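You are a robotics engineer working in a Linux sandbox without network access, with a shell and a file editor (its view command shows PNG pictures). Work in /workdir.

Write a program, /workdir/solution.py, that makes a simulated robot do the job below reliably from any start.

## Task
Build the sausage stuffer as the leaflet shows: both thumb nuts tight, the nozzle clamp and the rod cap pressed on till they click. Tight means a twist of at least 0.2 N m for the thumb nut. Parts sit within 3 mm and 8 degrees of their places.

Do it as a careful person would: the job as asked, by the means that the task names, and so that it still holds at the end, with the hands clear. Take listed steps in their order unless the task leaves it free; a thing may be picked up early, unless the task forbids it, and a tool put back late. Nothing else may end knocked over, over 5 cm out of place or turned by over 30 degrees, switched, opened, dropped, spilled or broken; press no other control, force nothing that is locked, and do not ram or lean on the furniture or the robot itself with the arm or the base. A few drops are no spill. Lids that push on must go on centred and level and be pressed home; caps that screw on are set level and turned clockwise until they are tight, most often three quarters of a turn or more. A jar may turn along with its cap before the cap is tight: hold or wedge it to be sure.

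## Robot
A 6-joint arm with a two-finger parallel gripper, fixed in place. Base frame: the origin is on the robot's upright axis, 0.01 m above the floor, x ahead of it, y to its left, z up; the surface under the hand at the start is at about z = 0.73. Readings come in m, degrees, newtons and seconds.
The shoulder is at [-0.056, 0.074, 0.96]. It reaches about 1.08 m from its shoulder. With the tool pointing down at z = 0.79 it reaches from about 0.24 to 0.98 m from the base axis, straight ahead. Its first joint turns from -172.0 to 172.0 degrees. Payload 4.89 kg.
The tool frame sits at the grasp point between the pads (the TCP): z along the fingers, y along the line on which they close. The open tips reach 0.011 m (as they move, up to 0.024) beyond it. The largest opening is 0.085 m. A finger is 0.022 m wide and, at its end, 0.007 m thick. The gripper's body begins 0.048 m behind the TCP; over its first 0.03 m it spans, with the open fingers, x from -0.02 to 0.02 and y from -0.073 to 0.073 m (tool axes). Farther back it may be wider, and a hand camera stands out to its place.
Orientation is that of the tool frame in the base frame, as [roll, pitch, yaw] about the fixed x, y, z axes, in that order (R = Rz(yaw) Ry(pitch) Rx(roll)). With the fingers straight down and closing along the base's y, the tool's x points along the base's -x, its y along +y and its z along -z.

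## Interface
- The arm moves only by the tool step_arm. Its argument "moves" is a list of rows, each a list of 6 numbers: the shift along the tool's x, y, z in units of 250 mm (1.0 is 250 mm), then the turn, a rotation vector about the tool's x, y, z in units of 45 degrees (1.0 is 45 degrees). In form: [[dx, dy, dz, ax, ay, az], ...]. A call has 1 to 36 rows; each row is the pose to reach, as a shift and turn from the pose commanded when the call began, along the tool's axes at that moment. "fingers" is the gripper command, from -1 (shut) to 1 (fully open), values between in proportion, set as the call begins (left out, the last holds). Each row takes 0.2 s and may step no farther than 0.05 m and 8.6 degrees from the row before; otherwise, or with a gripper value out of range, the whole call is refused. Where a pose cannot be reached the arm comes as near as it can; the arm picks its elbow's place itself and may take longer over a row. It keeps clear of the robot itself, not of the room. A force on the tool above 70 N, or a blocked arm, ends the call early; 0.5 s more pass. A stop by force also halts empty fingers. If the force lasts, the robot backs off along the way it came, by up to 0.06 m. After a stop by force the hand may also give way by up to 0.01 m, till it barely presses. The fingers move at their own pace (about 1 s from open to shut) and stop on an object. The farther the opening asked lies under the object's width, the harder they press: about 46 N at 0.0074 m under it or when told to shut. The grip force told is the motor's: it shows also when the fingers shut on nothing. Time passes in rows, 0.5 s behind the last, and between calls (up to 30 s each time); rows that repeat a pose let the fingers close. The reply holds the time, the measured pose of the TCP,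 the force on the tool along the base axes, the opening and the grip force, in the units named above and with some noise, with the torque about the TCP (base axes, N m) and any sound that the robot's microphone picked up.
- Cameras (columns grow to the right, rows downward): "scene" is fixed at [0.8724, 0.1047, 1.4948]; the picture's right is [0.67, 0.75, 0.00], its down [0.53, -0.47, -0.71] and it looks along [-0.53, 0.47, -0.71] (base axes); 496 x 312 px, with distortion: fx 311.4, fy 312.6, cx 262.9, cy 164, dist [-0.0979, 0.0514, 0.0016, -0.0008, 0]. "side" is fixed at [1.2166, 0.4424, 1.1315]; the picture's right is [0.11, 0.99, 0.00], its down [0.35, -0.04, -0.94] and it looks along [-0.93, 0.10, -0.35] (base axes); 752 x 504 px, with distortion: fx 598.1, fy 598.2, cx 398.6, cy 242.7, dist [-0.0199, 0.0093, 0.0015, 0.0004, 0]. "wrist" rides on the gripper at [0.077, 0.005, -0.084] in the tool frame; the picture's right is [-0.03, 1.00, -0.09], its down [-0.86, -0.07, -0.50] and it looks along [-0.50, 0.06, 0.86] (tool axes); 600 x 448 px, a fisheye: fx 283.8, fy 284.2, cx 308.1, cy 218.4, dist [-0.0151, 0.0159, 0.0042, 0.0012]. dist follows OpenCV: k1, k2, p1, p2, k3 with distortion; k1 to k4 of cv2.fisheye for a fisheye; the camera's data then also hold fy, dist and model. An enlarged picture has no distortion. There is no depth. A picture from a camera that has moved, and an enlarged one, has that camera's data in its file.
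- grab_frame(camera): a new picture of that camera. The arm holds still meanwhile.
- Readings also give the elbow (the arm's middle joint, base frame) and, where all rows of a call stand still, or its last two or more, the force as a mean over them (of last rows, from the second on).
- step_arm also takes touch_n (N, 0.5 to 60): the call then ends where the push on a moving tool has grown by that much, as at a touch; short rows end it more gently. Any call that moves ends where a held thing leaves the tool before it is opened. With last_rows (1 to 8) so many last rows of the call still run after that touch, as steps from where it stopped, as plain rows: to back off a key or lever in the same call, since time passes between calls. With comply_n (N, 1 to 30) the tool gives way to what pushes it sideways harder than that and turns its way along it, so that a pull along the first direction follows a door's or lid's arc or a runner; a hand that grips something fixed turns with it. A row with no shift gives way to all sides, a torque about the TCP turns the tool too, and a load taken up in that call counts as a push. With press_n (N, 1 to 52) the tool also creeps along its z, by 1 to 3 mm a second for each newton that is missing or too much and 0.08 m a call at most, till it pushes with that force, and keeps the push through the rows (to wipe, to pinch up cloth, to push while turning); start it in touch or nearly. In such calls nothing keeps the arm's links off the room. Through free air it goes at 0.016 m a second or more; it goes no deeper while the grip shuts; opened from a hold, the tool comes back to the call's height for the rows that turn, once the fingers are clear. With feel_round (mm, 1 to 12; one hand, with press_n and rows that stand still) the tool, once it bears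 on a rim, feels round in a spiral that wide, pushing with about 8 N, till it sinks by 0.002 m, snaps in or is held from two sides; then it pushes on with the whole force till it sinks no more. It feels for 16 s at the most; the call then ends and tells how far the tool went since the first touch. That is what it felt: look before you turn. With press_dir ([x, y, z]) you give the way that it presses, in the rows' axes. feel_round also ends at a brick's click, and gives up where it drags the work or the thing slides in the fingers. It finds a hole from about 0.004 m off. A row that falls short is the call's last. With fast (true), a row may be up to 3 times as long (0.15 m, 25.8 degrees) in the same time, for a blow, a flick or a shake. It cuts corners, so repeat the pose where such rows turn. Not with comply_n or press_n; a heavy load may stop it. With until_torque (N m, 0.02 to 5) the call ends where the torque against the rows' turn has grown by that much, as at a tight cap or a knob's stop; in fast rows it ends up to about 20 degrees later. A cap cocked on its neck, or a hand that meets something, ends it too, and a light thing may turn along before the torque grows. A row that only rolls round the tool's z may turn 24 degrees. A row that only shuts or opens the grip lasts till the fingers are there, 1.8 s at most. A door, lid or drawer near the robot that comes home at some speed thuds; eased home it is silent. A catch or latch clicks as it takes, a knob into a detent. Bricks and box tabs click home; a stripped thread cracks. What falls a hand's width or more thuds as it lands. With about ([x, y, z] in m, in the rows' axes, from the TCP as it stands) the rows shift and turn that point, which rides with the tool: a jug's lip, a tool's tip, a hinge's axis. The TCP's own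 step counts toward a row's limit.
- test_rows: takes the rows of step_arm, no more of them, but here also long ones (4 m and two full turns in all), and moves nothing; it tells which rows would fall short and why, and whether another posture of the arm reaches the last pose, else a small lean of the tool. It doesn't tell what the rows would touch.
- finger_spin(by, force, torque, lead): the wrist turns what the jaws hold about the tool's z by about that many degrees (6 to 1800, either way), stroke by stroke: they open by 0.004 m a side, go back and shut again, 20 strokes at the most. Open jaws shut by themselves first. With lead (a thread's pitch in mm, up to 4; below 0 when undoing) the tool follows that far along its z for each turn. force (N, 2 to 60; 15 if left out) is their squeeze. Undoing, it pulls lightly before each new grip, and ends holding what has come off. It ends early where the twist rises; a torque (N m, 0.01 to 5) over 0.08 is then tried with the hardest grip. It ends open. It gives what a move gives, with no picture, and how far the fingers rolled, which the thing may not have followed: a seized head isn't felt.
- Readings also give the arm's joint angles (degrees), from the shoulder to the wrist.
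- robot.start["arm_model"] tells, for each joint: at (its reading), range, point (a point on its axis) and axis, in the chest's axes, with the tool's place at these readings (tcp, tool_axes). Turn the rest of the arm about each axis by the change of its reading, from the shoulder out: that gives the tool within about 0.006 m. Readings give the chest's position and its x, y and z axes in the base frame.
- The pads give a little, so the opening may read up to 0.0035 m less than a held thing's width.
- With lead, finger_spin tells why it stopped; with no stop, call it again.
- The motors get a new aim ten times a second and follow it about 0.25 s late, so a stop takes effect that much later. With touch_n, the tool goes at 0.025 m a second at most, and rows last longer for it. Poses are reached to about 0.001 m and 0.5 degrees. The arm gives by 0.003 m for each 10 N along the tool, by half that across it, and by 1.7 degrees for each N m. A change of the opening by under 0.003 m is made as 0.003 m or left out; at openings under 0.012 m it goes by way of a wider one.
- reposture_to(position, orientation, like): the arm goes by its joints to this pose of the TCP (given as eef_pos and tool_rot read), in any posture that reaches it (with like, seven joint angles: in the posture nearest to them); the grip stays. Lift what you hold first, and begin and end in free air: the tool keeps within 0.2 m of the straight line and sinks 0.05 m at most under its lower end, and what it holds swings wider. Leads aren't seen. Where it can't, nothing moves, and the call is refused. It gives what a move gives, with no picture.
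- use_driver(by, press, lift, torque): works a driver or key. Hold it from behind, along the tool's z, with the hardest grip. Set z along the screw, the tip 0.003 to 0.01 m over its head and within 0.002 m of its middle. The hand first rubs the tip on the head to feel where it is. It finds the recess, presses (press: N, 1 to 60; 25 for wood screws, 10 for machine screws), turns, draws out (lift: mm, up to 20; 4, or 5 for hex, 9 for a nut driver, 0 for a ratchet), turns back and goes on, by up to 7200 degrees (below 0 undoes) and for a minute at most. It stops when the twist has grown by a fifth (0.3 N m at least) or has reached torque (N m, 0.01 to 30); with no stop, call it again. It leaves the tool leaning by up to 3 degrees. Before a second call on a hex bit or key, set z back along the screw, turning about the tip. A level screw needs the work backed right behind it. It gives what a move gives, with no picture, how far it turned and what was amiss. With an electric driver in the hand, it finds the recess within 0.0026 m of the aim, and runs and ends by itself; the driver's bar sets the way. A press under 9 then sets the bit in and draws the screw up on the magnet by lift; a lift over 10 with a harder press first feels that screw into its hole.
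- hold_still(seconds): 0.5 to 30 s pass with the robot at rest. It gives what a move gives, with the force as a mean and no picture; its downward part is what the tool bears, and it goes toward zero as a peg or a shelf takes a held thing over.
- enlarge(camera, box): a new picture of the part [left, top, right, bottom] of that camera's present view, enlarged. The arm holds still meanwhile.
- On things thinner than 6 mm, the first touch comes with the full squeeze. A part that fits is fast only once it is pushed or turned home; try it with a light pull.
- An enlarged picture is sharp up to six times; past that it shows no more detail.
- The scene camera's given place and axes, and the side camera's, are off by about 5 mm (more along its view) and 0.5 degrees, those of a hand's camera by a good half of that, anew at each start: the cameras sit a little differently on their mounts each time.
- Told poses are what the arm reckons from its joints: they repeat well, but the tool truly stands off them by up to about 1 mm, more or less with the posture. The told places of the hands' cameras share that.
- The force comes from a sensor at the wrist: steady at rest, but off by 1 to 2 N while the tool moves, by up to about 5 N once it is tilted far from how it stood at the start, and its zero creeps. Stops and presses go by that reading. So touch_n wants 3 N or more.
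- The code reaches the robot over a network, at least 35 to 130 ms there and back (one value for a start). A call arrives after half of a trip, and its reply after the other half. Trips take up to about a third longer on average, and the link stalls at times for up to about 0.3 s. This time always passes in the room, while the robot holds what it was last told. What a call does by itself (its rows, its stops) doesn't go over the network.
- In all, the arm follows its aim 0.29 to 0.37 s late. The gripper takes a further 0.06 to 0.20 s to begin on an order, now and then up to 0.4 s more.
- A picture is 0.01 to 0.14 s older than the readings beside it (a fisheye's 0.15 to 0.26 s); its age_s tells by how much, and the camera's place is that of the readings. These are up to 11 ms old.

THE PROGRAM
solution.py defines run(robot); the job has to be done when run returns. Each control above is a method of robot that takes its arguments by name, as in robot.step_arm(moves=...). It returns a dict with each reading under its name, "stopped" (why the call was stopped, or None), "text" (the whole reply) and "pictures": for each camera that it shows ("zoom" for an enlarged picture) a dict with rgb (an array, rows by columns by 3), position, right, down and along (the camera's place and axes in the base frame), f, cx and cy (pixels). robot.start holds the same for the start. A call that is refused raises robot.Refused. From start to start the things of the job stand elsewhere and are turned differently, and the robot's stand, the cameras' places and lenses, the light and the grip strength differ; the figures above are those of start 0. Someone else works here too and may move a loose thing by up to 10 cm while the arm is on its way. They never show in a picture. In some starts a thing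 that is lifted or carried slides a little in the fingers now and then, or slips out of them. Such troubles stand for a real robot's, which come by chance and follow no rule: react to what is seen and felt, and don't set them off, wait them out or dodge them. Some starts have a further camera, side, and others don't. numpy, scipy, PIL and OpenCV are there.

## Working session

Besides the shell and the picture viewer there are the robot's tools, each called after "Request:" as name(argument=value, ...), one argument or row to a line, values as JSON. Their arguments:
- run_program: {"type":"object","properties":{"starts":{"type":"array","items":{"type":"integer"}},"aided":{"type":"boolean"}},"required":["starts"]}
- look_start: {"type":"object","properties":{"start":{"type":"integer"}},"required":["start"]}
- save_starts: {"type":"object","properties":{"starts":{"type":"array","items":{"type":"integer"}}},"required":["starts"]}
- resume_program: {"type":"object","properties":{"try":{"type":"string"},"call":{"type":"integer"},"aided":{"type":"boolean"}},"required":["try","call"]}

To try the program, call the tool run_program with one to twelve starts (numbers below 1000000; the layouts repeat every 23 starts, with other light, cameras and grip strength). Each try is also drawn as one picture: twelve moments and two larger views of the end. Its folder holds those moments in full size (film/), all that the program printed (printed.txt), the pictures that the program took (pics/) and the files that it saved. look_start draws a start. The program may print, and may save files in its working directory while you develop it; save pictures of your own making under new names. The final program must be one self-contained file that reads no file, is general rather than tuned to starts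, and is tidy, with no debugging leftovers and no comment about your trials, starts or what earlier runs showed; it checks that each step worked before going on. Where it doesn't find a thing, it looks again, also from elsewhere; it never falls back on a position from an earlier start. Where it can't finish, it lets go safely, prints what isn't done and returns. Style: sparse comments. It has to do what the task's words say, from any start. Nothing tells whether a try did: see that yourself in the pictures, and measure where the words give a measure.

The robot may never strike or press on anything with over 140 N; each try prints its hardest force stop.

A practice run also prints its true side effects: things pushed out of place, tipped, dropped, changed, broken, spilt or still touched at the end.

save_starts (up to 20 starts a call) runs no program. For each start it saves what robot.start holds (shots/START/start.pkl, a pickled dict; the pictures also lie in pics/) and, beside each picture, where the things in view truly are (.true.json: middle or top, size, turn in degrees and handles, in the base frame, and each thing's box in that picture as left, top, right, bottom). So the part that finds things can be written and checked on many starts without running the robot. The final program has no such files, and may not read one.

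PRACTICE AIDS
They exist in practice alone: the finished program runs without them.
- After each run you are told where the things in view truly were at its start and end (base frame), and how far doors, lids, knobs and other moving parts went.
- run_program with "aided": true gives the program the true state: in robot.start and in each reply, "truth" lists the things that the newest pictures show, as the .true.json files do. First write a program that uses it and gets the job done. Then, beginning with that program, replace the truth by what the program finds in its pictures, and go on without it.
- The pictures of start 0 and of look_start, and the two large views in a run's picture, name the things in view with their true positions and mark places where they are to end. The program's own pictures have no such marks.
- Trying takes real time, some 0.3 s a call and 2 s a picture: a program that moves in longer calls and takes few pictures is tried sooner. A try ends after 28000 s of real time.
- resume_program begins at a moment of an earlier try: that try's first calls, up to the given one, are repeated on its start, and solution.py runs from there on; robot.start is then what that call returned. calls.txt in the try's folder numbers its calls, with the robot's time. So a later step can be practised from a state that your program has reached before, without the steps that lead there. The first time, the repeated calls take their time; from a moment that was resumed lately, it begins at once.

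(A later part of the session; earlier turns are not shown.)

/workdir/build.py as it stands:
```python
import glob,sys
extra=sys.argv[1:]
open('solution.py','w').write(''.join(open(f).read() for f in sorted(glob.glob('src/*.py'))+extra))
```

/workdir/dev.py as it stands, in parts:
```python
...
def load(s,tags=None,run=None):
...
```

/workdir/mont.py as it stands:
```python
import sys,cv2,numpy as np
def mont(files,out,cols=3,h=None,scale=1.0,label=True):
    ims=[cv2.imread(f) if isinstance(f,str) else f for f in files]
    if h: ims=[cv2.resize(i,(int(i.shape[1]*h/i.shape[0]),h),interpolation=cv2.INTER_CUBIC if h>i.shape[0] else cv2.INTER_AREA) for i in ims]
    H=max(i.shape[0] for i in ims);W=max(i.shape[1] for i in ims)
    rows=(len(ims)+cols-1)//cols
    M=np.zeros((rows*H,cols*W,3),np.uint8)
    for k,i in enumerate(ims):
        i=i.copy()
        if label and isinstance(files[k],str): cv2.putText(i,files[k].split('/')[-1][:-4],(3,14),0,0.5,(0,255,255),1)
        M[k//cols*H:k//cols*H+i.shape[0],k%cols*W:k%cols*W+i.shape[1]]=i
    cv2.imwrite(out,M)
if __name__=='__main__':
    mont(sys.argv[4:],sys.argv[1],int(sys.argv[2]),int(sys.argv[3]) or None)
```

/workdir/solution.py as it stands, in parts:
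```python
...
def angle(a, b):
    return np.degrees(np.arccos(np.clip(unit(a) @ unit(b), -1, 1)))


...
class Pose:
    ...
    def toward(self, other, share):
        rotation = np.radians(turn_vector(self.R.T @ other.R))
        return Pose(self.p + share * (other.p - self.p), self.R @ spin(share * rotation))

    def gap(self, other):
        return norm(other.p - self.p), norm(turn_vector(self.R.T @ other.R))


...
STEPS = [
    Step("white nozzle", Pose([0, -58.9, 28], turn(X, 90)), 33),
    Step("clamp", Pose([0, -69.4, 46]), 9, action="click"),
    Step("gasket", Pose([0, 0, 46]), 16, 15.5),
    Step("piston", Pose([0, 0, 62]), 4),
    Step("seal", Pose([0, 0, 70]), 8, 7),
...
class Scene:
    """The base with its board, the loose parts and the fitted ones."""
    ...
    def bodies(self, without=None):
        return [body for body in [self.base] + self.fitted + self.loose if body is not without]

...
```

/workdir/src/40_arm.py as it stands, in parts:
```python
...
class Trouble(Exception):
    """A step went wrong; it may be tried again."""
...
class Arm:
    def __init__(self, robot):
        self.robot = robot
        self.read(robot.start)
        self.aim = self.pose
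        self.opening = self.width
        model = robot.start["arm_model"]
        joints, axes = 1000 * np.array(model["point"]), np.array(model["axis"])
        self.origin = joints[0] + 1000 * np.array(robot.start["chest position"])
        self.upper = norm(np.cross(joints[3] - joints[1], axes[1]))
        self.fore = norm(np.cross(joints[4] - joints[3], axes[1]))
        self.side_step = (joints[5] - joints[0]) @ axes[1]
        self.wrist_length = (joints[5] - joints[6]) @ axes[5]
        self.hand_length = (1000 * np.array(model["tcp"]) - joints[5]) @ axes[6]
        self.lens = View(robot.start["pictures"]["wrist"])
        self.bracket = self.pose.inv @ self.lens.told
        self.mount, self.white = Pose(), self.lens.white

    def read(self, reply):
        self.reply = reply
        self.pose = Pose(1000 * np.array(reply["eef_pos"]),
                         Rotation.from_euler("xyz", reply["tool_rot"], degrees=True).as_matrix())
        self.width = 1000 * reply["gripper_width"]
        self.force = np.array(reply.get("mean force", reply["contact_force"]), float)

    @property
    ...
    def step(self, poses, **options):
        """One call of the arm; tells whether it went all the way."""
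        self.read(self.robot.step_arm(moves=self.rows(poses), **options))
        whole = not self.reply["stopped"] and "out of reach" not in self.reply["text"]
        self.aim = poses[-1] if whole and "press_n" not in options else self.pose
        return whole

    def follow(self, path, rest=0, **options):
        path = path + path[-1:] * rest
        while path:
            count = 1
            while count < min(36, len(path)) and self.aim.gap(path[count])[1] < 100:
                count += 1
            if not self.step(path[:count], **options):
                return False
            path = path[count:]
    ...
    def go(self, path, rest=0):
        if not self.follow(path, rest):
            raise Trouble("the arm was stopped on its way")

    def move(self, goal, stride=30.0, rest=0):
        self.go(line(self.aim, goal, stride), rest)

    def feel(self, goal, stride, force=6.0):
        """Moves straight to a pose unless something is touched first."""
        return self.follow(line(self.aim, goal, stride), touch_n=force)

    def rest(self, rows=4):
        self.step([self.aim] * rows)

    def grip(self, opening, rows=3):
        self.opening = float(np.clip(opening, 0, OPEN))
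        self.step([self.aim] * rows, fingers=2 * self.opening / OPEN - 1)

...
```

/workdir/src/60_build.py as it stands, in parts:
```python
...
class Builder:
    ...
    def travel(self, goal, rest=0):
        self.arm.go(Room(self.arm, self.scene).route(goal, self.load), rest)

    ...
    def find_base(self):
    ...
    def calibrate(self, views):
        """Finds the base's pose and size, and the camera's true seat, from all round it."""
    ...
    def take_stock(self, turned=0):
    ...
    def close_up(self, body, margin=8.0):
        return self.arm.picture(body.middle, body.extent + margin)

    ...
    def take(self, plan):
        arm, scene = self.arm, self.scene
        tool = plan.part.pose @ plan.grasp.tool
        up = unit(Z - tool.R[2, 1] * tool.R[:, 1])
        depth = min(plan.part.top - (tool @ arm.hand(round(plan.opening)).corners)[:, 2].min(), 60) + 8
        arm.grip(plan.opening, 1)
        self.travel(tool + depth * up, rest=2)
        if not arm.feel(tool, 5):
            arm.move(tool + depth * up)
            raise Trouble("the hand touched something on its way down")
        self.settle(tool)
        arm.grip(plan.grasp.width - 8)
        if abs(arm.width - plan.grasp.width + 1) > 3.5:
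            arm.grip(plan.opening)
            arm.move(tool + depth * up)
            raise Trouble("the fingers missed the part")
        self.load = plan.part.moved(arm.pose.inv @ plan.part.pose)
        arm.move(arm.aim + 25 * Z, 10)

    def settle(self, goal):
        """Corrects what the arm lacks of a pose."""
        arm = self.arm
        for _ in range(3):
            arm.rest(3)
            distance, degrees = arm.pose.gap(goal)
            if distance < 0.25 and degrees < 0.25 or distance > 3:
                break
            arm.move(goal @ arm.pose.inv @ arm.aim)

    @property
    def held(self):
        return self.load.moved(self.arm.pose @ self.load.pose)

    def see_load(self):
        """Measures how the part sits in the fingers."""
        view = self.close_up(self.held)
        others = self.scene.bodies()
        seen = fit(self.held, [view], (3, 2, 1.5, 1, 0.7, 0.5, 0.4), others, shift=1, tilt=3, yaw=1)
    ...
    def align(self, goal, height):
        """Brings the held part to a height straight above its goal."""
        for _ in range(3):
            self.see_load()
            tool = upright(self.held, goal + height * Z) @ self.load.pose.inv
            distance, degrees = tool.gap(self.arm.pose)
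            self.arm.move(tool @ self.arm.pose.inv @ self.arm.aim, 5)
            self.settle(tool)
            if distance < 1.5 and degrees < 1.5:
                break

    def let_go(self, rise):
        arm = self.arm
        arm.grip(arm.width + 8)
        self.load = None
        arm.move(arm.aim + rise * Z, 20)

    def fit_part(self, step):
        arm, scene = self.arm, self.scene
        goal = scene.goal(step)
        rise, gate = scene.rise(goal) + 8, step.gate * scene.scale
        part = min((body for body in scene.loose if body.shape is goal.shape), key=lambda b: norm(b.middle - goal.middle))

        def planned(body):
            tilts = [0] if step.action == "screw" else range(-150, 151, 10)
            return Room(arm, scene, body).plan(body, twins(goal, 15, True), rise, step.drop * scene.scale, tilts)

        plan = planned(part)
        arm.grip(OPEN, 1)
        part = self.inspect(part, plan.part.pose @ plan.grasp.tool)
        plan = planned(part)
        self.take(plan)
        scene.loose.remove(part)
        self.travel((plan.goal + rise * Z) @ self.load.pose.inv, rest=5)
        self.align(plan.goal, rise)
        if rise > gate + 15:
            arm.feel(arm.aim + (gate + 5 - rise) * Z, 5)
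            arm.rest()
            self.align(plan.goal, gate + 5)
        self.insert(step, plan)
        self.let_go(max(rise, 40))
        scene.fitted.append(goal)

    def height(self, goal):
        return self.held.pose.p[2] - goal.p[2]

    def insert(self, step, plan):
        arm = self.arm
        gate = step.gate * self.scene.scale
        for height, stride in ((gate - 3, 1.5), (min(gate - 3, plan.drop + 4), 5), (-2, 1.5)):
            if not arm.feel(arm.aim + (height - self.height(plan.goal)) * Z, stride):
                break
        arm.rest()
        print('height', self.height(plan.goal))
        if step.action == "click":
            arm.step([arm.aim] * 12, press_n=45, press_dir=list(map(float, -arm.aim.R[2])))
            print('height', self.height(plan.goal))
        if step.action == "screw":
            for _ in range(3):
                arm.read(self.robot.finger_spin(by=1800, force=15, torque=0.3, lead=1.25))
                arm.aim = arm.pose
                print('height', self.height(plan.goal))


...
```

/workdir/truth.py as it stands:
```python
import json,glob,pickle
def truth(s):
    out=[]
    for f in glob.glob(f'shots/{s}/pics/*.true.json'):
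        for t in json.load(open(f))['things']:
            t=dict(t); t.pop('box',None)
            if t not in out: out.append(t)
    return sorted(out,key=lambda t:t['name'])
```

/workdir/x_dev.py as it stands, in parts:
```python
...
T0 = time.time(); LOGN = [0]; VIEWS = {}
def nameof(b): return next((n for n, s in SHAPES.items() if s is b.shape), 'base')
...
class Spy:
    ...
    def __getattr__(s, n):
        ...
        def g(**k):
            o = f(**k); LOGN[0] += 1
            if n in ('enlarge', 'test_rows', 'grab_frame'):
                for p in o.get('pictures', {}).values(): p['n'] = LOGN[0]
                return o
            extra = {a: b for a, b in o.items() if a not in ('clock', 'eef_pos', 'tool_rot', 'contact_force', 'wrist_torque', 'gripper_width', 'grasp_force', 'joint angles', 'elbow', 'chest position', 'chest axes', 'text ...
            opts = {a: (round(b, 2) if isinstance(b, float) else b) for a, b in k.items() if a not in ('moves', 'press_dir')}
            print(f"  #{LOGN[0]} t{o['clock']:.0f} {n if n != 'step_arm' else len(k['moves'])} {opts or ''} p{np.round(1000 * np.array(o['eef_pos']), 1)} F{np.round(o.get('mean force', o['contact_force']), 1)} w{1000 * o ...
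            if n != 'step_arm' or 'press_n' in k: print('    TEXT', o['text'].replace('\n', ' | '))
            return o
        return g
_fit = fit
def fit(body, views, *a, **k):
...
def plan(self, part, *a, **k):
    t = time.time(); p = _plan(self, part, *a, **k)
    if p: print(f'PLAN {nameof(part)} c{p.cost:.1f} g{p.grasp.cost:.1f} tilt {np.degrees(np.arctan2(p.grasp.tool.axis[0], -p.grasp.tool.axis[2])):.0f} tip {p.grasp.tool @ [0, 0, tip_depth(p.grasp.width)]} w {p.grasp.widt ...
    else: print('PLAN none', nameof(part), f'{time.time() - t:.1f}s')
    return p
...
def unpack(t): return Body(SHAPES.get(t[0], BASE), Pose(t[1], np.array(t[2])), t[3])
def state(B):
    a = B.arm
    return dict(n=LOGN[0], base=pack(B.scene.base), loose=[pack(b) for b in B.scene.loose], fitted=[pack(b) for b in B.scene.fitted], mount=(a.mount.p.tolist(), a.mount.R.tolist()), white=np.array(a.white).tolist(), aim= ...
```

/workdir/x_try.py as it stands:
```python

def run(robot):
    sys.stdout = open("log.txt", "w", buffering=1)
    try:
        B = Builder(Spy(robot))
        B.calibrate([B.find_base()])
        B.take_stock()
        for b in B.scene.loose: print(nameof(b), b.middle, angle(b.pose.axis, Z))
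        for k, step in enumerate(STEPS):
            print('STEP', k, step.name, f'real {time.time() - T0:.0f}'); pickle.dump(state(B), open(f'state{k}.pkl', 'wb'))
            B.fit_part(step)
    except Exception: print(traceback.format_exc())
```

```bash
cd /workdir; cat > /tmp/a.py <<'EOF'
import pickle, numpy as np
from scipy.spatial.transform import Rotation
np.set_printoptions(precision=2, suppress=True, linewidth=200)
o=pickle.load(open('runs/012_start0/out.pkl','rb'))[2:]
C=np.array([x[1] for x in o]); P=np.array([x[2] for x in o])
r,_=Rotation.align_vectors(P-P.mean(0),C-C.mean(0)); print(r.as_euler('xyz',degrees=True))
E=P-P.mean(0)-r.apply(C-C.mean(0))
rad=np.array([435,511,0])/np.hypot(435,511); tan=np.cross([0,0,1],rad)
E=E@np.array([rad,tan,[0,0,1]]).T
for t in ('far','near','creep','creepy','up','down'):
    m=[x[0]==t for x in o]; print(t,E[m].mean(0),E[m].std(0),abs(E[m]).max(0))
    for k in range(3): print('   ',np.round(E[m][:15,k],1))
EOF
python3 /tmp/a.py
```

```text
[-179.88   -0.84 -176.26]
far [-0.25  0.37 -0.02] [0.21 0.29 0.31] [0.81 0.91 0.59]
    [-0.1 -0.1  0.1 -0.1 -0.2 -0.1 -0.3  0.  -0.1 -0.3 -0.6 -0.2 -0.2 -0.4 -0.1]
    [0.3 0.1 0.6 0.8 0.4 0.7 0.9 0.4 0.2 0.3 0.5 0.7 0.5 0.8 0.7]
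    [ 0.1 -0.1 -0.3  0.1  0.4 -0.  -0.1  0.5 -0.3 -0.6 -0.1 -0.1 -0.  -0.3  0. ]
near [-0.16  0.19  0.09] [0.26 0.26 0.34] [0.59 0.84 0.71]
    [ 0.2  0.1 -0.3  0.1 -0.6 -0.4 -0.4 -0.2 -0.3 -0.3  0.3 -0.3 -0.5 -0.4 -0.4]
    [ 0.   0.  -0.2 -0.4 -0.1  0.2  0.2  0.   0.4  0.4 -0.   0.3  0.4  0.2  0.2]
    [ 0.3  0.2  0.4 -0.1  0.2 -0.1 -0.6 -0.4  0.4  0.5  0.6 -0.5 -0.2  0.5 -0. ]
creep [ 0.45 -0.07 -0.15] [0.34 0.29 0.09] [1.03 0.57 0.35]
    [ 0.1  0.3  0.4  0.7  0.9 -0.1  0.1  0.3  0.4  0.6  0.9  1. ]
    [-0.  -0.2 -0.4  0.4  0.2  0.1 -0.  -0.2 -0.4 -0.6  0.2  0.1]
    [-0.1 -0.1 -0.1 -0.4 -0.3 -0.1 -0.1 -0.1 -0.1 -0.1 -0.3 -0.2]
creepy [ 0.24 -0.57 -0.1 ] [0.25 0.25 0.1 ] [0.77 0.96 0.24]
    [ 0.2  0.   0.8  0.6  0.4  0.3  0.2 -0.  -0.2  0.3  0.2  0.1]
    [-0.  -0.2 -0.5 -0.7 -0.9 -0.5 -0.6 -0.8 -1.  -0.4 -0.5 -0.7]
    [-0.1 -0.  -0.2 -0.1 -0.2 -0.1 -0.1 -0.1 -0.1  0.1  0.1 -0. ]
up [ 0.05 -0.14  0.06] [0.36 0.42 0.2 ] [0.68 0.85 0.47]
    [-0.3 -0.6  0.6  0.7  0.2  0.6  0.4 -0.  -0.   0.   0.   0.  -0.  -0.3 -0.3]
    [-0.6 -0.8 -0.6 -0.7 -0.7 -0.   0.   0.3  0.1  0.   0.2  0.3  0.1 -0.1  0.4]
    [ 0.3 -0.2 -0.   0.1 -0.1  0.1 -0.1  0.2  0.3  0.1  0.3 -0.2  0.1 -0.1  0.5]
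down [ 0.07 -0.29  0.04] [0.25 0.27 0.21] [0.52 0.67 0.43]
    [-0.2 -0.3  0.  -0.   0.1  0.2 -0.1  0.4  0.5  0.5  0.3 -0.2 -0.1  0.   0.1]
    [ 0.1  0.   0.  -0.1 -0.2  0.1 -0.2 -0.3 -0.4 -0.4 -0.6 -0.6 -0.7 -0.5 -0.5]
    [-0.1  0.2  0.4 -0.4  0.2  0.1  0.2  0.2 -0.1  0.1  0.3 -0.1  0.3 -0.  -0.2]
```

```bash
cd /workdir
python3 - <<'EOF'
import re
p='src/40_arm.py'; s=open(p).read()
s=s.replace('''        self.aim = self.pose
        self.opening = self.width
''','''        self.aim, self.samples = self.pose, 0
        self.opening, self.heard = self.width, ""
''')
s=s.replace('''        self.force = np.array(reply.get("mean force", reply["contact_force"]), float)
''','''        self.force = np.array(reply.get("mean force", reply["contact_force"]), float)
''')
s=s.replace('''        self.aim = poses[-1] if whole and "press_n" not in options else self.pose
        return whole
''','''        self.aim = poses[-1]
        self.heard += str(self.reply.get("heard", ""))
        if not whole or "press_n" in options:
            self.aim, self.samples = self.pose, 0
        return whole

    def resync(self):
        """At rest in free air, the readings scatter about the pose last commanded."""
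        self.samples = min(self.samples + 1, 6) if max(self.aim.gap(self.pose)) < 1.5 else 1
        self.aim = self.aim.toward(self.pose, 1 / self.samples)
''')
s=s.replace('''            raise Trouble("the arm was stopped on its way")
''','''            raise Trouble("the arm was stopped on its way")
        if rest >= 3:
            self.resync()
''')
open(p,'w').write(s)
p='src/60_build.py'; s=open(p).read()
s=s.replace("        self.settle(tool)\n        arm.grip(plan.grasp.width - 8)","        arm.grip(plan.grasp.width - 8)").replace("self.travel(tool + depth * up, rest=2)","self.travel(tool + depth * up, rest=3)")
s=re.sub(r'    def settle\(.*?\n    @property','    @property',s,flags=re.S)
s=s.replace('''            self.arm.move(tool @ self.arm.pose.inv @ self.arm.aim, 5)
            self.settle(tool)
''','''            self.arm.move(tool, 5, rest=4)
''')
s=s.replace('''            arm.feel(arm.aim + (gate + 5 - rise) * Z, 5)
            arm.rest()
''','''            arm.feel(arm.aim + (gate + 5 - rise) * Z, 5)
            arm.move(arm.aim, rest=3)
''')
s=s.replace('''            arm.step([arm.aim] * 12, press_n=45, press_dir=list(map(float, -arm.aim.R[2])))
            print('height', self.height(plan.goal))
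''','''            arm.heard = ""
            for force in (10, 20, 30, 40, 50):
                if not arm.heard:
                    arm.step([arm.aim] * 6, press_n=force, press_dir=list(map(float, -arm.aim.R[2])))
            arm.step([arm.aim] * 6, press_n=2, press_dir=list(map(float, -arm.aim.R[2])))
            print('height', self.height(plan.goal))
''')
s=s.replace('''        arm.move(arm.aim + rise * Z, 20)
''','''        arm.move(arm.aim + rise * Z, 20, rest=4)
''')
s=s.replace('''        scene.fitted.append(goal)
''','''        view = self.close_up(goal)
        if view:
            fit(goal, [view], others=scene.bodies(), shift=2, tilt=5)
        scene.fitted.append(goal)
''')
open(p,'w').write(s)
p='x_dev.py'; s=open(p).read()
s=s.replace("and b is not None}","and b is not None and 'joints allow' not in a}")
s=s.replace("""            if n != 'step_arm' or 'press_n' in k: print('    TEXT', o['text'].replace('\\n', ' | '))\n""","")
s=s.replace("F{np.round(o.get('mean force', o['contact_force']), 1)} w","F{np.round(o.get('mean force', o['contact_force']), 1)} T{np.round(o['wrist_torque'], 2)} w")
s+='''
def restore(B, S):
    B.scene = Scene(unpack(S['base'])); B.scene.loose = [unpack(t) for t in S['loose']]; B.scene.fitted = [unpack(t) for t in S['fitted']]
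    B.arm.mount = Pose(S['mount'][0], np.array(S['mount'][1])); B.arm.white = np.array(S['white']); LOGN[0] = S['n']
STATE = None
'''
open(p,'w').write(s)
open('x_try.py','w').write('''
def run(robot):
    sys.stdout = open("log.txt", "w", buffering=1)
    try:
        if STATE and 'wrist' not in robot.start['pictures']:
            robot.start['pictures'].update(robot.grab_frame(camera='wrist')['pictures']); STATE['n'] += 1
        B = Builder(Spy(robot))
        if STATE: restore(B, STATE); B.arm.move(B.arm.aim, rest=3)
        else:
            B.calibrate([B.find_base()])
            B.take_stock()
            for b in B.scene.loose: print(nameof(b), b.middle, angle(b.pose.axis, Z))
        for k, step in list(enumerate(STEPS))[len(B.scene.fitted):]:
            print('STEP', k, step.name, f'real {time.time() - T0:.0f}'); pickle.dump(state(B), open(f'state{k}.pkl', 'wb'))
            B.fit_part(step)
    except Exception: print(traceback.format_exc())
''')
open('resume.py','w').write('''import sys,pickle,os
S=pickle.load(open(f'runs/{sys.argv[1]}/state{sys.argv[2]}.pkl','rb'))
open('x_state.py','w').write('\\nSTATE = '+repr(S)+'\\n')
os.system('python3 build.py x_dev.py x_state.py '+(sys.argv[3] if len(sys.argv)>3 else 'x_try.py')); print('call',S['n'])
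''')
EOF
python3 resume.py 010_start0 2; sed -n 120,130p runs/010_start0/calls.txt
```

```text
call 125
120 206.4 s step_arm
121 207.9 s step_arm
122 209.5 s step_arm
123 212.6 s step_arm
124 215.0 s step_arm
125 216.3 s step_arm
126 248.0 s step_arm
127 252.2 s step_arm
128 255.9 s step_arm
129 256.0 s enlarge
130 260.0 s step_arm
```

Request:
resume_program(
  try="010_start0",
  call=125,
)

```text
start 0: the program ran to its end; ended at 424 s after 60 calls; force stops 0; side effects: stuffer seal is still touched; picture: runs/013_start0/film.png
truly, at the start (base frame, m): barrel gasket middle [0.197, 0.692, 0.749], turned 5.0 degrees; stuffer piston middle [0.521, 0.718, 0.816], turned 50.0 degrees; piston seal middle [0.64, 0.73, 0.75], turned 5.0 degrees; piston disc middle [0.048, 0.563, 0.747], turned -92.0 degrees; steel barrel middle [0.085, 0.701, 0.784], turned -52.0 degrees; spacer sleeve middle [0.63, 0.523, 0.774], turned 62.0 degrees; spacer sleeve middle [0.341, 0.436, 0.766], turned -27.0 degrees; stuffer yoke middle [0.579, 0.632, 0.752], turned 178.0 degrees; guide bush middle [0.691, 0.529, 0.749], turned 176.0 degrees; steel washer middle [0.514, 0.508, 0.748], turned 5.0 degrees; steel washer middle [0.565, 0.514, 0.748], turned -168.0 degrees; rubber buffer middle [0.267, 0.458, 0.745], turned 6.0 degrees; palm grip middle [0.206, 0.53, 0.747], turned 137.0 degrees; white nozzle middle [0.092, 0.508, 0.777], turned 75.0 degrees; yellow nozzle middle [0.16, 0.426, 0.768], turned -14.0 degrees; blue nozzle middle [0.064, 0.445, 0.777], turned -3.0 degrees
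truly, at the end (base frame, m): barrel gasket middle [0.373, 0.65, 0.785], turned -23.0 degrees; stuffer piston middle [0.374, 0.652, 0.875], turned 53.0 degrees; piston seal middle [0.376, 0.65, 0.96], turned 18.0 degrees; piston disc middle [0.048, 0.563, 0.747], turned -92.0 degrees; steel barrel middle [0.085, 0.701, 0.784], turned -52.0 degrees; spacer sleeve middle [0.63, 0.523, 0.774], turned 62.0 degrees; spacer sleeve middle [0.341, 0.436, 0.766], turned -27.0 degrees; stuffer yoke middle [0.579, 0.632, 0.752], turned 178.0 degrees; guide bush middle [0.691, 0.529, 0.749], turned 176.0 degrees; steel washer middle [0.514, 0.508, 0.748], turned 5.0 degrees; steel washer middle [0.565, 0.514, 0.748], turned -168.0 degrees; rubber buffer middle [0.267, 0.458, 0.745], turned 6.0 degrees; palm grip middle [0.206, 0.53, 0.747], turned 137.0 degrees; white nozzle middle [0.379, 0.558, 0.765], turned -178.0 degrees; yellow nozzle middle [0.16, 0.426, 0.768], turned -14.0 degrees; blue nozzle middle [0.064, 0.445, 0.777], turned -3.0 degrees
```

```bash
cd /workdir; cat runs/013_start0/log.txt | cut -c1-190; ls runs/013_start0
```

```text
  #127 t218 4  p[379.2 584.7 824.9] F[-0.3 -0.3 -0.5] T[ 0.04 -0.01  0.  ] w24.8 g0 
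STEP 2 gasket real 17
PLAN gasket c15.6 g8.3 tilt 40 tip [ 7.78 40.44  7.74] w 7.6 op 16 drop 14.7 28.5s
  #128 t248 1 {'fingers': 1.0} p[379.2 584.8 824.9] F[-0.3 -0.5 -0.5] T[ 0.08 -0.02  0.01] w85.2 g0 
  #129 t253 18  p[199.9 620.  935.8] F[ 1.2 -0.5  0.4] T[0.03 0.16 0.04] w85.2 g0 
  #130 t256 15  p[136.3 618.8 835.2] F[ 1.  -0.1  0.1] T[-0.01  0.12  0.06] w85.2 g0 
  #132 t260 16  p[212.9 698.  962. ] F[ 0.9 -0.  -0.3] T[0.02 0.1  0.02] w85.2 g0 
FIT inspect gasket [131, 133] at [197.74 691.43 749.8 ] d[ 0.06 -0.19  0.95] rot[ 2.56 -0.1   0.03] tilt 0.0 sup 0.83 tint 0.99
PLAN gasket c16.1 g8.3 tilt 40 tip [ 7.78 40.44  7.74] w 7.6 op 16 drop 14.7 28.5s
  #134 t291 1 {'fingers': -0.45} p[212.9 698.  962. ] F[ 0.7 -0.1 -0.4] T[0.02 0.14 0.05] w23.6 g0 
  #135 t294 14  p[175.3 656.8 785.9] F[1.2 0.2 0. ] T[-0.02  0.13  0.08] w23.6 g0 
  #136 t296 3 {'touch_n': 6.0} p[175.1 656.8 773.4] F[ 0.7 -0.2  0.1] T[0.   0.1  0.05] w23.6 g0 
  #137 t298 3 {'fingers': -1.0} p[175.2 656.8 773.6] F[0.9 0.  0.2] T[0.01 0.15 0.08] w6.0 g44 
  #138 t299 3  p[175.  656.6 798. ] F[ 1.2  0.  -0.5] T[0.   0.18 0.07] w6.0 g45 
  #139 t304 19  p[338.1 629.1 837.1] F[ 1.1  0.2 -0.6] T[-0.05  0.14  0.09] w6.0 g44 
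FIT see_load gasket [140] at [373.21 650.62 812.93] d[0.01 0.2  0.48] rot[ 0.42 -0.45 -0.35] tilt 0.7 sup 0.33 tint 0.35
  #141 t306 5  p[338.9 630.  838. ] F[ 0.8 -0.3  0. ] T[-0.01  0.11  0.05] w6.0 g45 
  #142 t308 10 {'touch_n': 6.0} p[338.8 630.  823.4] F[ 0.3 -0.8  0.5] T[0.07 0.1  0.05] w6.0 g46 
  #143 t309 1 {'touch_n': 6.0} p[338.9 629.9 823.4] F[ 0.4 -1.7  2.2] T[0.05 0.11 0.05] w6.0 g44 
  #144 t311 10 {'touch_n': 6.0} p[338.8 629.8 823.4] F[ 0.8 -0.7  0.4] T[0.04 0.11 0.04] w6.0 g45 {'stopped': "stopped in row 4: the force on the tool changed by as much as was asked; the co
  #145 t312 4  p[338.7 630.  823.5] F[ 0.6 -0.4  0.3] T[-0.02  0.1   0.05] w6.0 g45 
height 12.353275454566187
  #146 t314 3 {'fingers': -0.67} p[338.8 629.9 823.6] F[ 0.7 -0.4  0.2] T[0.03 0.1  0.04] w14.0 g0 
  #147 t316 7  p[338.5 629.8 863.1] F[ 0.6  0.  -0.6] T[0.   0.1  0.06] w14.0 g0 
FIT fit_part gasket [148] at [372.79 650.12 785.93] d[-0.6  -0.53 -0.41] rot[ 0.11 -0.29 -0.  ] tilt 0.3 sup 0.77 tint 0.95
STEP 3 piston real 165
PLAN piston c2.1 g2.1 tilt 0 tip [ 0.    0.   97.62] w 11.4 op 16 drop 0.0 0.6s
  #149 t318 1 {'fingers': 1.0} p[338.2 630.3 863. ] F[ 0.7 -0.1 -1. ] T[0.11 0.15 0.05] w84.8 g0 
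  #150 t324 22  p[480.7 757.  953.9] F[-0.2 -0.3 -0.6] T[ 0.02 -0.07  0.01] w84.8 g0 
  #152 t327 13  p[560.3 681.1 953.5] F[-0.1 -0.  -0.8] T[-0.03 -0.02  0.01] w84.8 g0 
FIT inspect piston [151, 153] at [520.77 717.87 817.  ] d[-0.41 -0.01  0.32] rot[-0.04 -0.05 -0.  ] tilt 0.1 sup 0.66 tint 0.86
PLAN piston c2.1 g2.1 tilt 0 tip [ 0.    0.   97.62] w 11.4 op 16 drop 0.0 0.5s
  #154 t330 1 {'fingers': -0.36} p[560.3 681.1 953.5] F[-0.3  0.1 -0.7] T[ 0.03 -0.02  0.02] w27.2 g0 
  #155 t332 10  p[520.6 718.9 926.2] F[-0.3 -0.4 -0.9] T[ 0.1  -0.04  0.03] w27.2 g0 
  #156 t336 13 {'touch_n': 6.0} p[520.5 718.7 862.5] F[-0.1 -0.3 -0.8] T[ 0.06 -0.01  0.02] w27.2 g0 
  #157 t338 3 {'fingers': -0.92} p[520.5 718.7 862.6] F[-0.1 -0.3 -0.4] T[0.06 0.   0.01] w11.2 g28 
  #158 t339 3  p[520.3 718.5 887. ] F[-0.6 -0.2 -2.7] T[ 0.04 -0.07  0.  ] w11.2 g28 
  #159 t344 20  p[373.2 651.9 933.5] F[-0.6  0.  -1.9] T[ 0.05 -0.1   0.02] w11.2 g28 
FIT see_load piston [160] at [372.24 651.39 888.5 ] d[ 0.36  1.08 -0.6 ] rot[ 0.04 -0.22 -0.  ] tilt 0.0 sup 0.71 tint 0.66
  #161 t346 5  p[374.7 652.  932.8] F[-0.6 -0.3 -1.9] T[ 0.07 -0.1   0.02] w11.2 g28 
FIT see_load piston [162] at [373.5  651.11 887.99] d[ 0.03 -0.14 -0.18] rot[-0.  -0.1 -0. ] tilt 0.1 sup 0.71 tint 0.66
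  #163 t348 5  p[374.7 652.  932.8] F[-0.6 -0.3 -1.9] T[ 0.05 -0.08  0.01] w11.2 g28 
  #164 t350 8 {'touch_n': 6.0} p[374.9 652.1 921.6] F[-0.8 -0.5 -1.8] T[ 0.08 -0.12  0.02] w11.2 g28 
  #165 t351 1 {'touch_n': 6.0} p[374.9 652.1 921.8] F[-0.8 -0.7 -1.8] T[ 0.11 -0.13  0.03] w11.2 g28 
  #166 t352 3 {'touch_n': 6.0} p[374.7 652.  921.4] F[-0.7 -0.6  0.1] T[ 0.11 -0.13  0.03] w11.2 g28 {'stopped': "stopped in row 3: the force on the tool changed by as much as was asked; the
  #167 t354 4  p[374.7 652.  921.4] F[-0.6 -0.6 -0.4] T[ 0.14 -0.13  0.02] w11.2 g28 
height 0.6638800098959337
  #168 t356 3 {'fingers': -0.55} p[374.7 652.  921.4] F[-0.6 -0.6 -0.4] T[ 0.1  -0.06  0.02] w19.6 g0 
  #169 t358 7  p[374.6 652.  961.2] F[-0.5 -0.6 -0.8] T[ 0.08 -0.08  0.  ] w19.6 g0 
FIT fit_part piston [170] at [373.33 651.01 876.46] d[-0.03  0.35  0.62] rot[ 0.22 -0.2   0.  ] tilt 0.3 sup 0.70 tint 0.72
STEP 4 seal real 219
PLAN seal c15.8 g8.3 tilt -50 tip [ -7.69 -31.26  10.96] w 10.4 op 16 drop 6.6 17.6s
  #171 t377 1 {'fingers': 1.0} p[374.6 652.  961.2] F[-0.3 -0.6 -0.8] T[ 0.1  -0.03  0.01] w84.8 g0 
  #172 t381 15  p[546.5 705.  960.7] F[ 0.2 -0.3 -1.3] T[0.07 0.05 0.01] w84.8 g0 
  #173 t385 18  p[664.1 717.9 833.5] F[ 1.  -0.3 -0.9] T[0.04 0.11 0.13] w84.8 g0 
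  #175 t389 13  p[554.3 719.  833.8] F[ 0.8 -0.3 -0.9] T[0.04 0.12 0.14] w84.8 g0 
FIT inspect seal [174, 176] at [640.72 729.87 751.15] d[ 0.06 -0.04  0.12] rot[-0.37 -0.04  0.88] tilt 0.0 sup 0.73 tint 0.99
PLAN seal c15.7 g8.3 tilt -50 tip [ -7.69 -31.26  10.96] w 10.4 op 16 drop 6.6 17.8s
  #177 t408 1 {'fingers': -0.38} p[554.3 719.  833.8] F[ 1.1 -0.1 -0.9] T[0.05 0.1  0.14] w26.0 g0 
  #178 t412 14  p[619.4 704.7 786.6] F[ 1.1 -0.2 -0.2] T[0.   0.1  0.08] w26.0 g0 
  #179 t413 3 {'touch_n': 6.0} p[619.6 704.3 773.9] F[1.4 0.1 0.1] T[-0.05  0.15  0.17] w26.0 g0 
  #180 t415 3 {'fingers': -0.94} p[619.6 704.3 773.9] F[ 1.2 -0.1 -0. ] T[-0.02  0.15  0.13] w9.2 g33 
  #181 t416 3  p[619.5 704.5 798.9] F[ 1.3 -0.3 -0.8] T[0.05 0.19 0.12] w9.2 g34 
  #182 t422 22  p[361.5 620.2 987.8] F[ 1.3 -0.4 -0.1] T[0.01 0.14 0.09] w8.8 g35 
FIT see_load seal [183] at [373.36 650.57 964.2 ] d[-1.05 -0.32 -0.  ] rot[-1.46 -1.06 -1.76] tilt 2.4 sup 0.31 tint 0.67
  #184 t424 5  p[362.7 620.8 988.8] F[ 1.2 -0.4  0.1] T[0.02 0.13 0.08] w8.8 g34 
FIT see_load seal [185] at [374.02 650.71 963.69] d[-0.76  0.01  0.11] rot[0.2  2.5  0.24] tilt 2.6 sup 0.26 tint 0.65
Traceback (most recent call last):
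  File "solution.py", line 1434, in run
    B.fit_part(step)
    ~~~~~~~~~~^^^^^^
  File "solution.py", line 1324, in fit_part
    self.align(plan.goal, rise)
    ~~~~~~~~~~^^^^^^^^^^^^^^^^^
  File "solution.py", line 1294, in align
    self.see_load()
    ~~~~~~~~~~~~~^^
  File "solution.py", line 1288, in see_load
    raise Trouble("the part is not seen in the hand")
<run_path>.Trouble: the part is not seen in the hand

calls.txt
film
film.png
log.txt
o0131_inspect_gasket.jpg
o0133_inspect_gasket.jpg
o0140_see_load_gasket.jpg
o0148_fit_part_gasket.jpg
o0151_inspect_piston.jpg
o0153_inspect_piston.jpg
o0160_see_load_piston.jpg
o0162_see_load_piston.jpg
o0170_fit_part_piston.jpg
o0174_inspect_seal.jpg
o0176_inspect_seal.jpg
o0183_see_load_seal.jpg
o0185_see_load_seal.jpg
pics
printed.txt
solution.py
state2.pkl
state3.pkl
state4.pkl
```

```bash
cd /workdir; R=runs/013_start0; python3 mont.py v/a.png 2 520 $R/o0140* $R/o0148* $R/o0183* $R/o0185*
```

```text
(no output)
```

View /workdir/v/a.png

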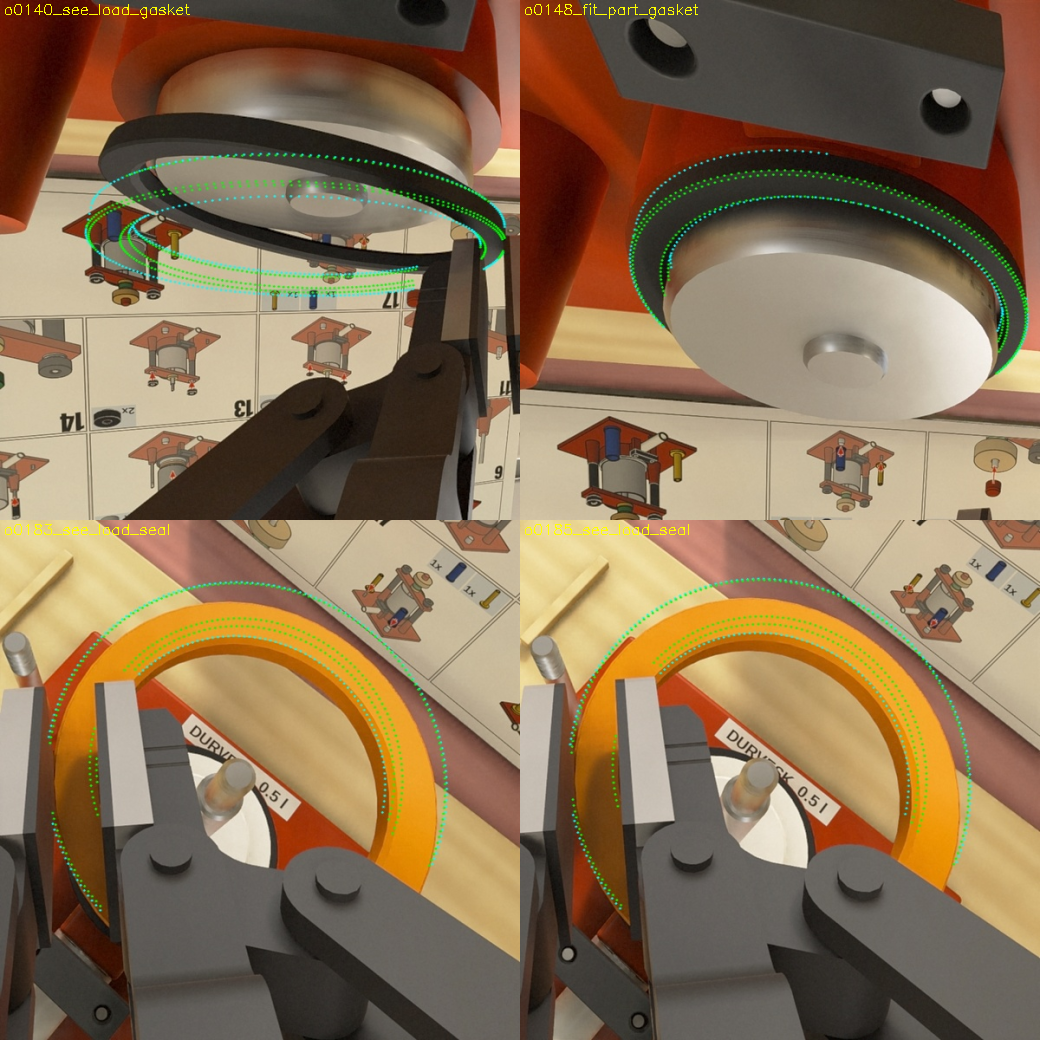

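```bash
cd /workdir; cat dev.py | head -70; ls runs/013_start0/pics | head -40; cat runs/013_start0/pics/$(ls runs/013_start0/pics | grep json | tail -1)
```

```text
import glob,pickle,sys,time
for _f in sorted(glob.glob('/workdir/src/*.py')): exec(compile(open(_f).read(),_f,'exec'))
from mont import mont
np.set_printoptions(precision=2,suppress=True,linewidth=160)
def overlay(view,bodies,k=1.5,step=None,others=(),crop=False,gamma=0.8):
    im=(255*(view.rgb[...,::-1]/255.)**gamma).astype('uint8')
    im=cv2.resize(im,None,fx=k,fy=k,interpolation=cv2.INTER_CUBIC); U=[]
    for b in bodies:
        P,T,rim=b.outline(view.pose.p,step or 6*view.grain(b.pose.p))
        s=view.sees(P,others)
        for u,r in zip((view.project(P[s])+.5)*k-.5,rim[s]):
            cv2.circle(im,(int(u[0]*16),int(u[1]*16)),12,(255,255,0) if r else (0,255,0),-1,cv2.LINE_AA,4); U.append(u)
    if crop and U:
        U=np.array(U);c=(U.min(0)+U.max(0))/2;h=(U.max(0)-U.min(0)).max()*0.6+8
        im=cv2.resize(cv2.getRectSubPix(im,(int(2*h),int(2*h)),tuple(map(float,c))),(crop,crop),interpolation=cv2.INTER_AREA)
    elif crop: im=cv2.resize(im,(crop,crop))
    return im
def key(q): return tuple(q.at.p)+(tuple(q.cut.ravel()) if isinstance(q,Lathe) else (*q.lo,*q.hi,q.rounding,q.holes))
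def dimfit(make,dims,pose,views,scale=1.0,free='xyz',mount=None,reaches=(2,1.5,1,.7,.5,.4,.4),fixed=(),loose=0.3,prior=1.0):
    """fit named dims + pose (+ mount) + per view shift"""
    names=[k for k in dims if k not in fixed]; dims=dict(dims); d0=dict(dims); nv=len(views); shifts=np.zeros((nv,3))
    for reach in reaches:
        rows=[];res=[];W=[]
        for i,v in enumerate(views):
            if mount is not None: v.pose=v.told@mount
            b=Body(Shape(make(**dims)),pose+shifts[i],scale); step=4*v.grain(pose.p)
            P,T,rim=b.outline(v.pose.p,step); s=v.sees(P); P,T,rim=P[s],T[s],rim[s]
            if len(P)<5: continue
            g,o,w=match_edges(v,P,T,max(reach,1.5*v.grain(pose.p)))
            J=np.zeros((len(P),len(names)+12+3*nv))
            from scipy.spatial import cKDTree
            for j,n in enumerate(names):
                S2=[q for q,o_ in zip(make(**{**dims,n:dims[n]+0.01}),b.shape.solids) if key(q)!=key(o_)]
                P2=[b.world(q.at@e[0]) for q in S2 for e in q.outline(q.at.inv@b.local(v.pose.p),step,True)]
                if not P2: continue
                P2=np.concatenate(P2)
                if not len(P2): continue
                dd,ii=cKDTree(P2).query(P); J[:,j]=np.where(dd<0.04,((P2[ii]-P)*g).sum(1)/0.01,0)
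            m=len(names)
            J[:,m:m+3]=g; J[:,m+3:m+6]=np.cross(P-pose.p,g)
            J[:,m+6:m+9]=-g@v.pose.R; J[:,m+9:m+12]=-np.cross(P-v.pose.p,g)@v.pose.R
            J[:,m+12+3*i:m+15+3*i]=g
            rows.append(J);res.append(o);W.append(w*np.where(rim,1,.5)/(1+(o/(0.4*reach))**2)/(0.3**2+v.grain(pose.p)**2))
        J=np.vstack(rows);o=np.concatenate(res);w=np.concatenate(W)
        sig=np.r_[[prior]*m,[100 if c in free else 1e-5 for c in 'xyz'],[1 if c in free else 1e-7 for c in 'abc'],[5 if mount is not None else 1e-5]*3,[.02 if mount is not None else 1e-7]*3,[loose]*(3*nv)]
        cur=np.r_[[dims[n]-d0[n] for n in names],np.zeros(12),shifts.ravel()]
        x=np.linalg.solve(J.T@(J*w[:,None])+np.diag(1/sig**2),J.T@(w*o)-cur/sig**2)
        for j,n in enumerate(names): dims[n]+=x[j]
        pose=Pose(pose.p+x[m:m+3],spin(x[m+3:m+6])@pose.R)
        if mount is not None: mount=mount@Pose(x[m+6:m+9],spin(x[m+9:m+12]))
        shifts+=x[m+12:].reshape(-1,3)
    return {k:round(float(v),2) for k,v in dims.items()},pose,mount,shifts,np.sqrt((w*o*o).sum()/w.sum())
def load(s,tags=None,run=None):
    run=run or ('runs/008_start0' if s==0 else f'runs/009_start{s}')
    d=pickle.load(open(run+'/views.pkl','rb'))
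    if '/008' in run or '/009' in run: d['base'],d['mount']=pickle.load(open(f'cal{s}.pkl','rb'))
    mount=Pose(*d['mount']); out=[]
    for e in d['views']:
        if tags and e['tag'] not in tags: continue
        v=View(e['cam'],mount); v.tool=Pose(*e['tool']); v.tag=e['tag']; v.q=e['q']
        v.screens=[Body(Shape(finger_blocks(e['w'])+PALM[:1]),v.tool)]; out.append(v)
    return out,Body(BASE,Pose(*d['base'][:2]),d['base'][2]),mount
from truth import truth
NAMES={'barrel gasket':'gasket','stuffer piston':'piston','piston seal':'seal','piston disc':'disc','steel barrel':'barrel','spacer sleeve':'sleeve','stuffer yoke':'yoke','guide bush':'bush','steel washer':'washer','rubber buffer':'buffer'}
def true_bodies(s,scale):
    out=[]
    for t in truth(s):
        n=NAMES.get(t['name'],t['name']); b=Body(SHAPES[n],Pose(R=turn(Z,t['yaw'])),scale)
        out.append((n,b.moved(b.pose+(1000*np.array(t['centre'])-b.middle)),t['tilt']))
    return out
150_wrist.json
150_wrist.png
156_zoom.json
156_zoom.png
158_zoom.json
158_zoom.png
166_zoom.json
166_zoom.png
175_zoom.json
175_zoom.png
178_zoom.json
178_zoom.png
181_zoom.json
181_zoom.png
188_zoom.json
188_zoom.png
191_zoom.json
191_zoom.png
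199_zoom.json
199_zoom.png
204_zoom.json
204_zoom.png
206_zoom.json
206_zoom.png
214_zoom.json
214_zoom.png
216_zoom.json
216_zoom.png
{"position": [0.3797, 0.6184, 1.101], "right": [0.7139, 0.7003, -0.0046], "down": [0.6548, -0.6699, -0.3497], "along": [-0.248, 0.2467, -0.9369], "f": 853.1, "cx": 163.8, "cy": 151.2, "age_s": 0.221}
```

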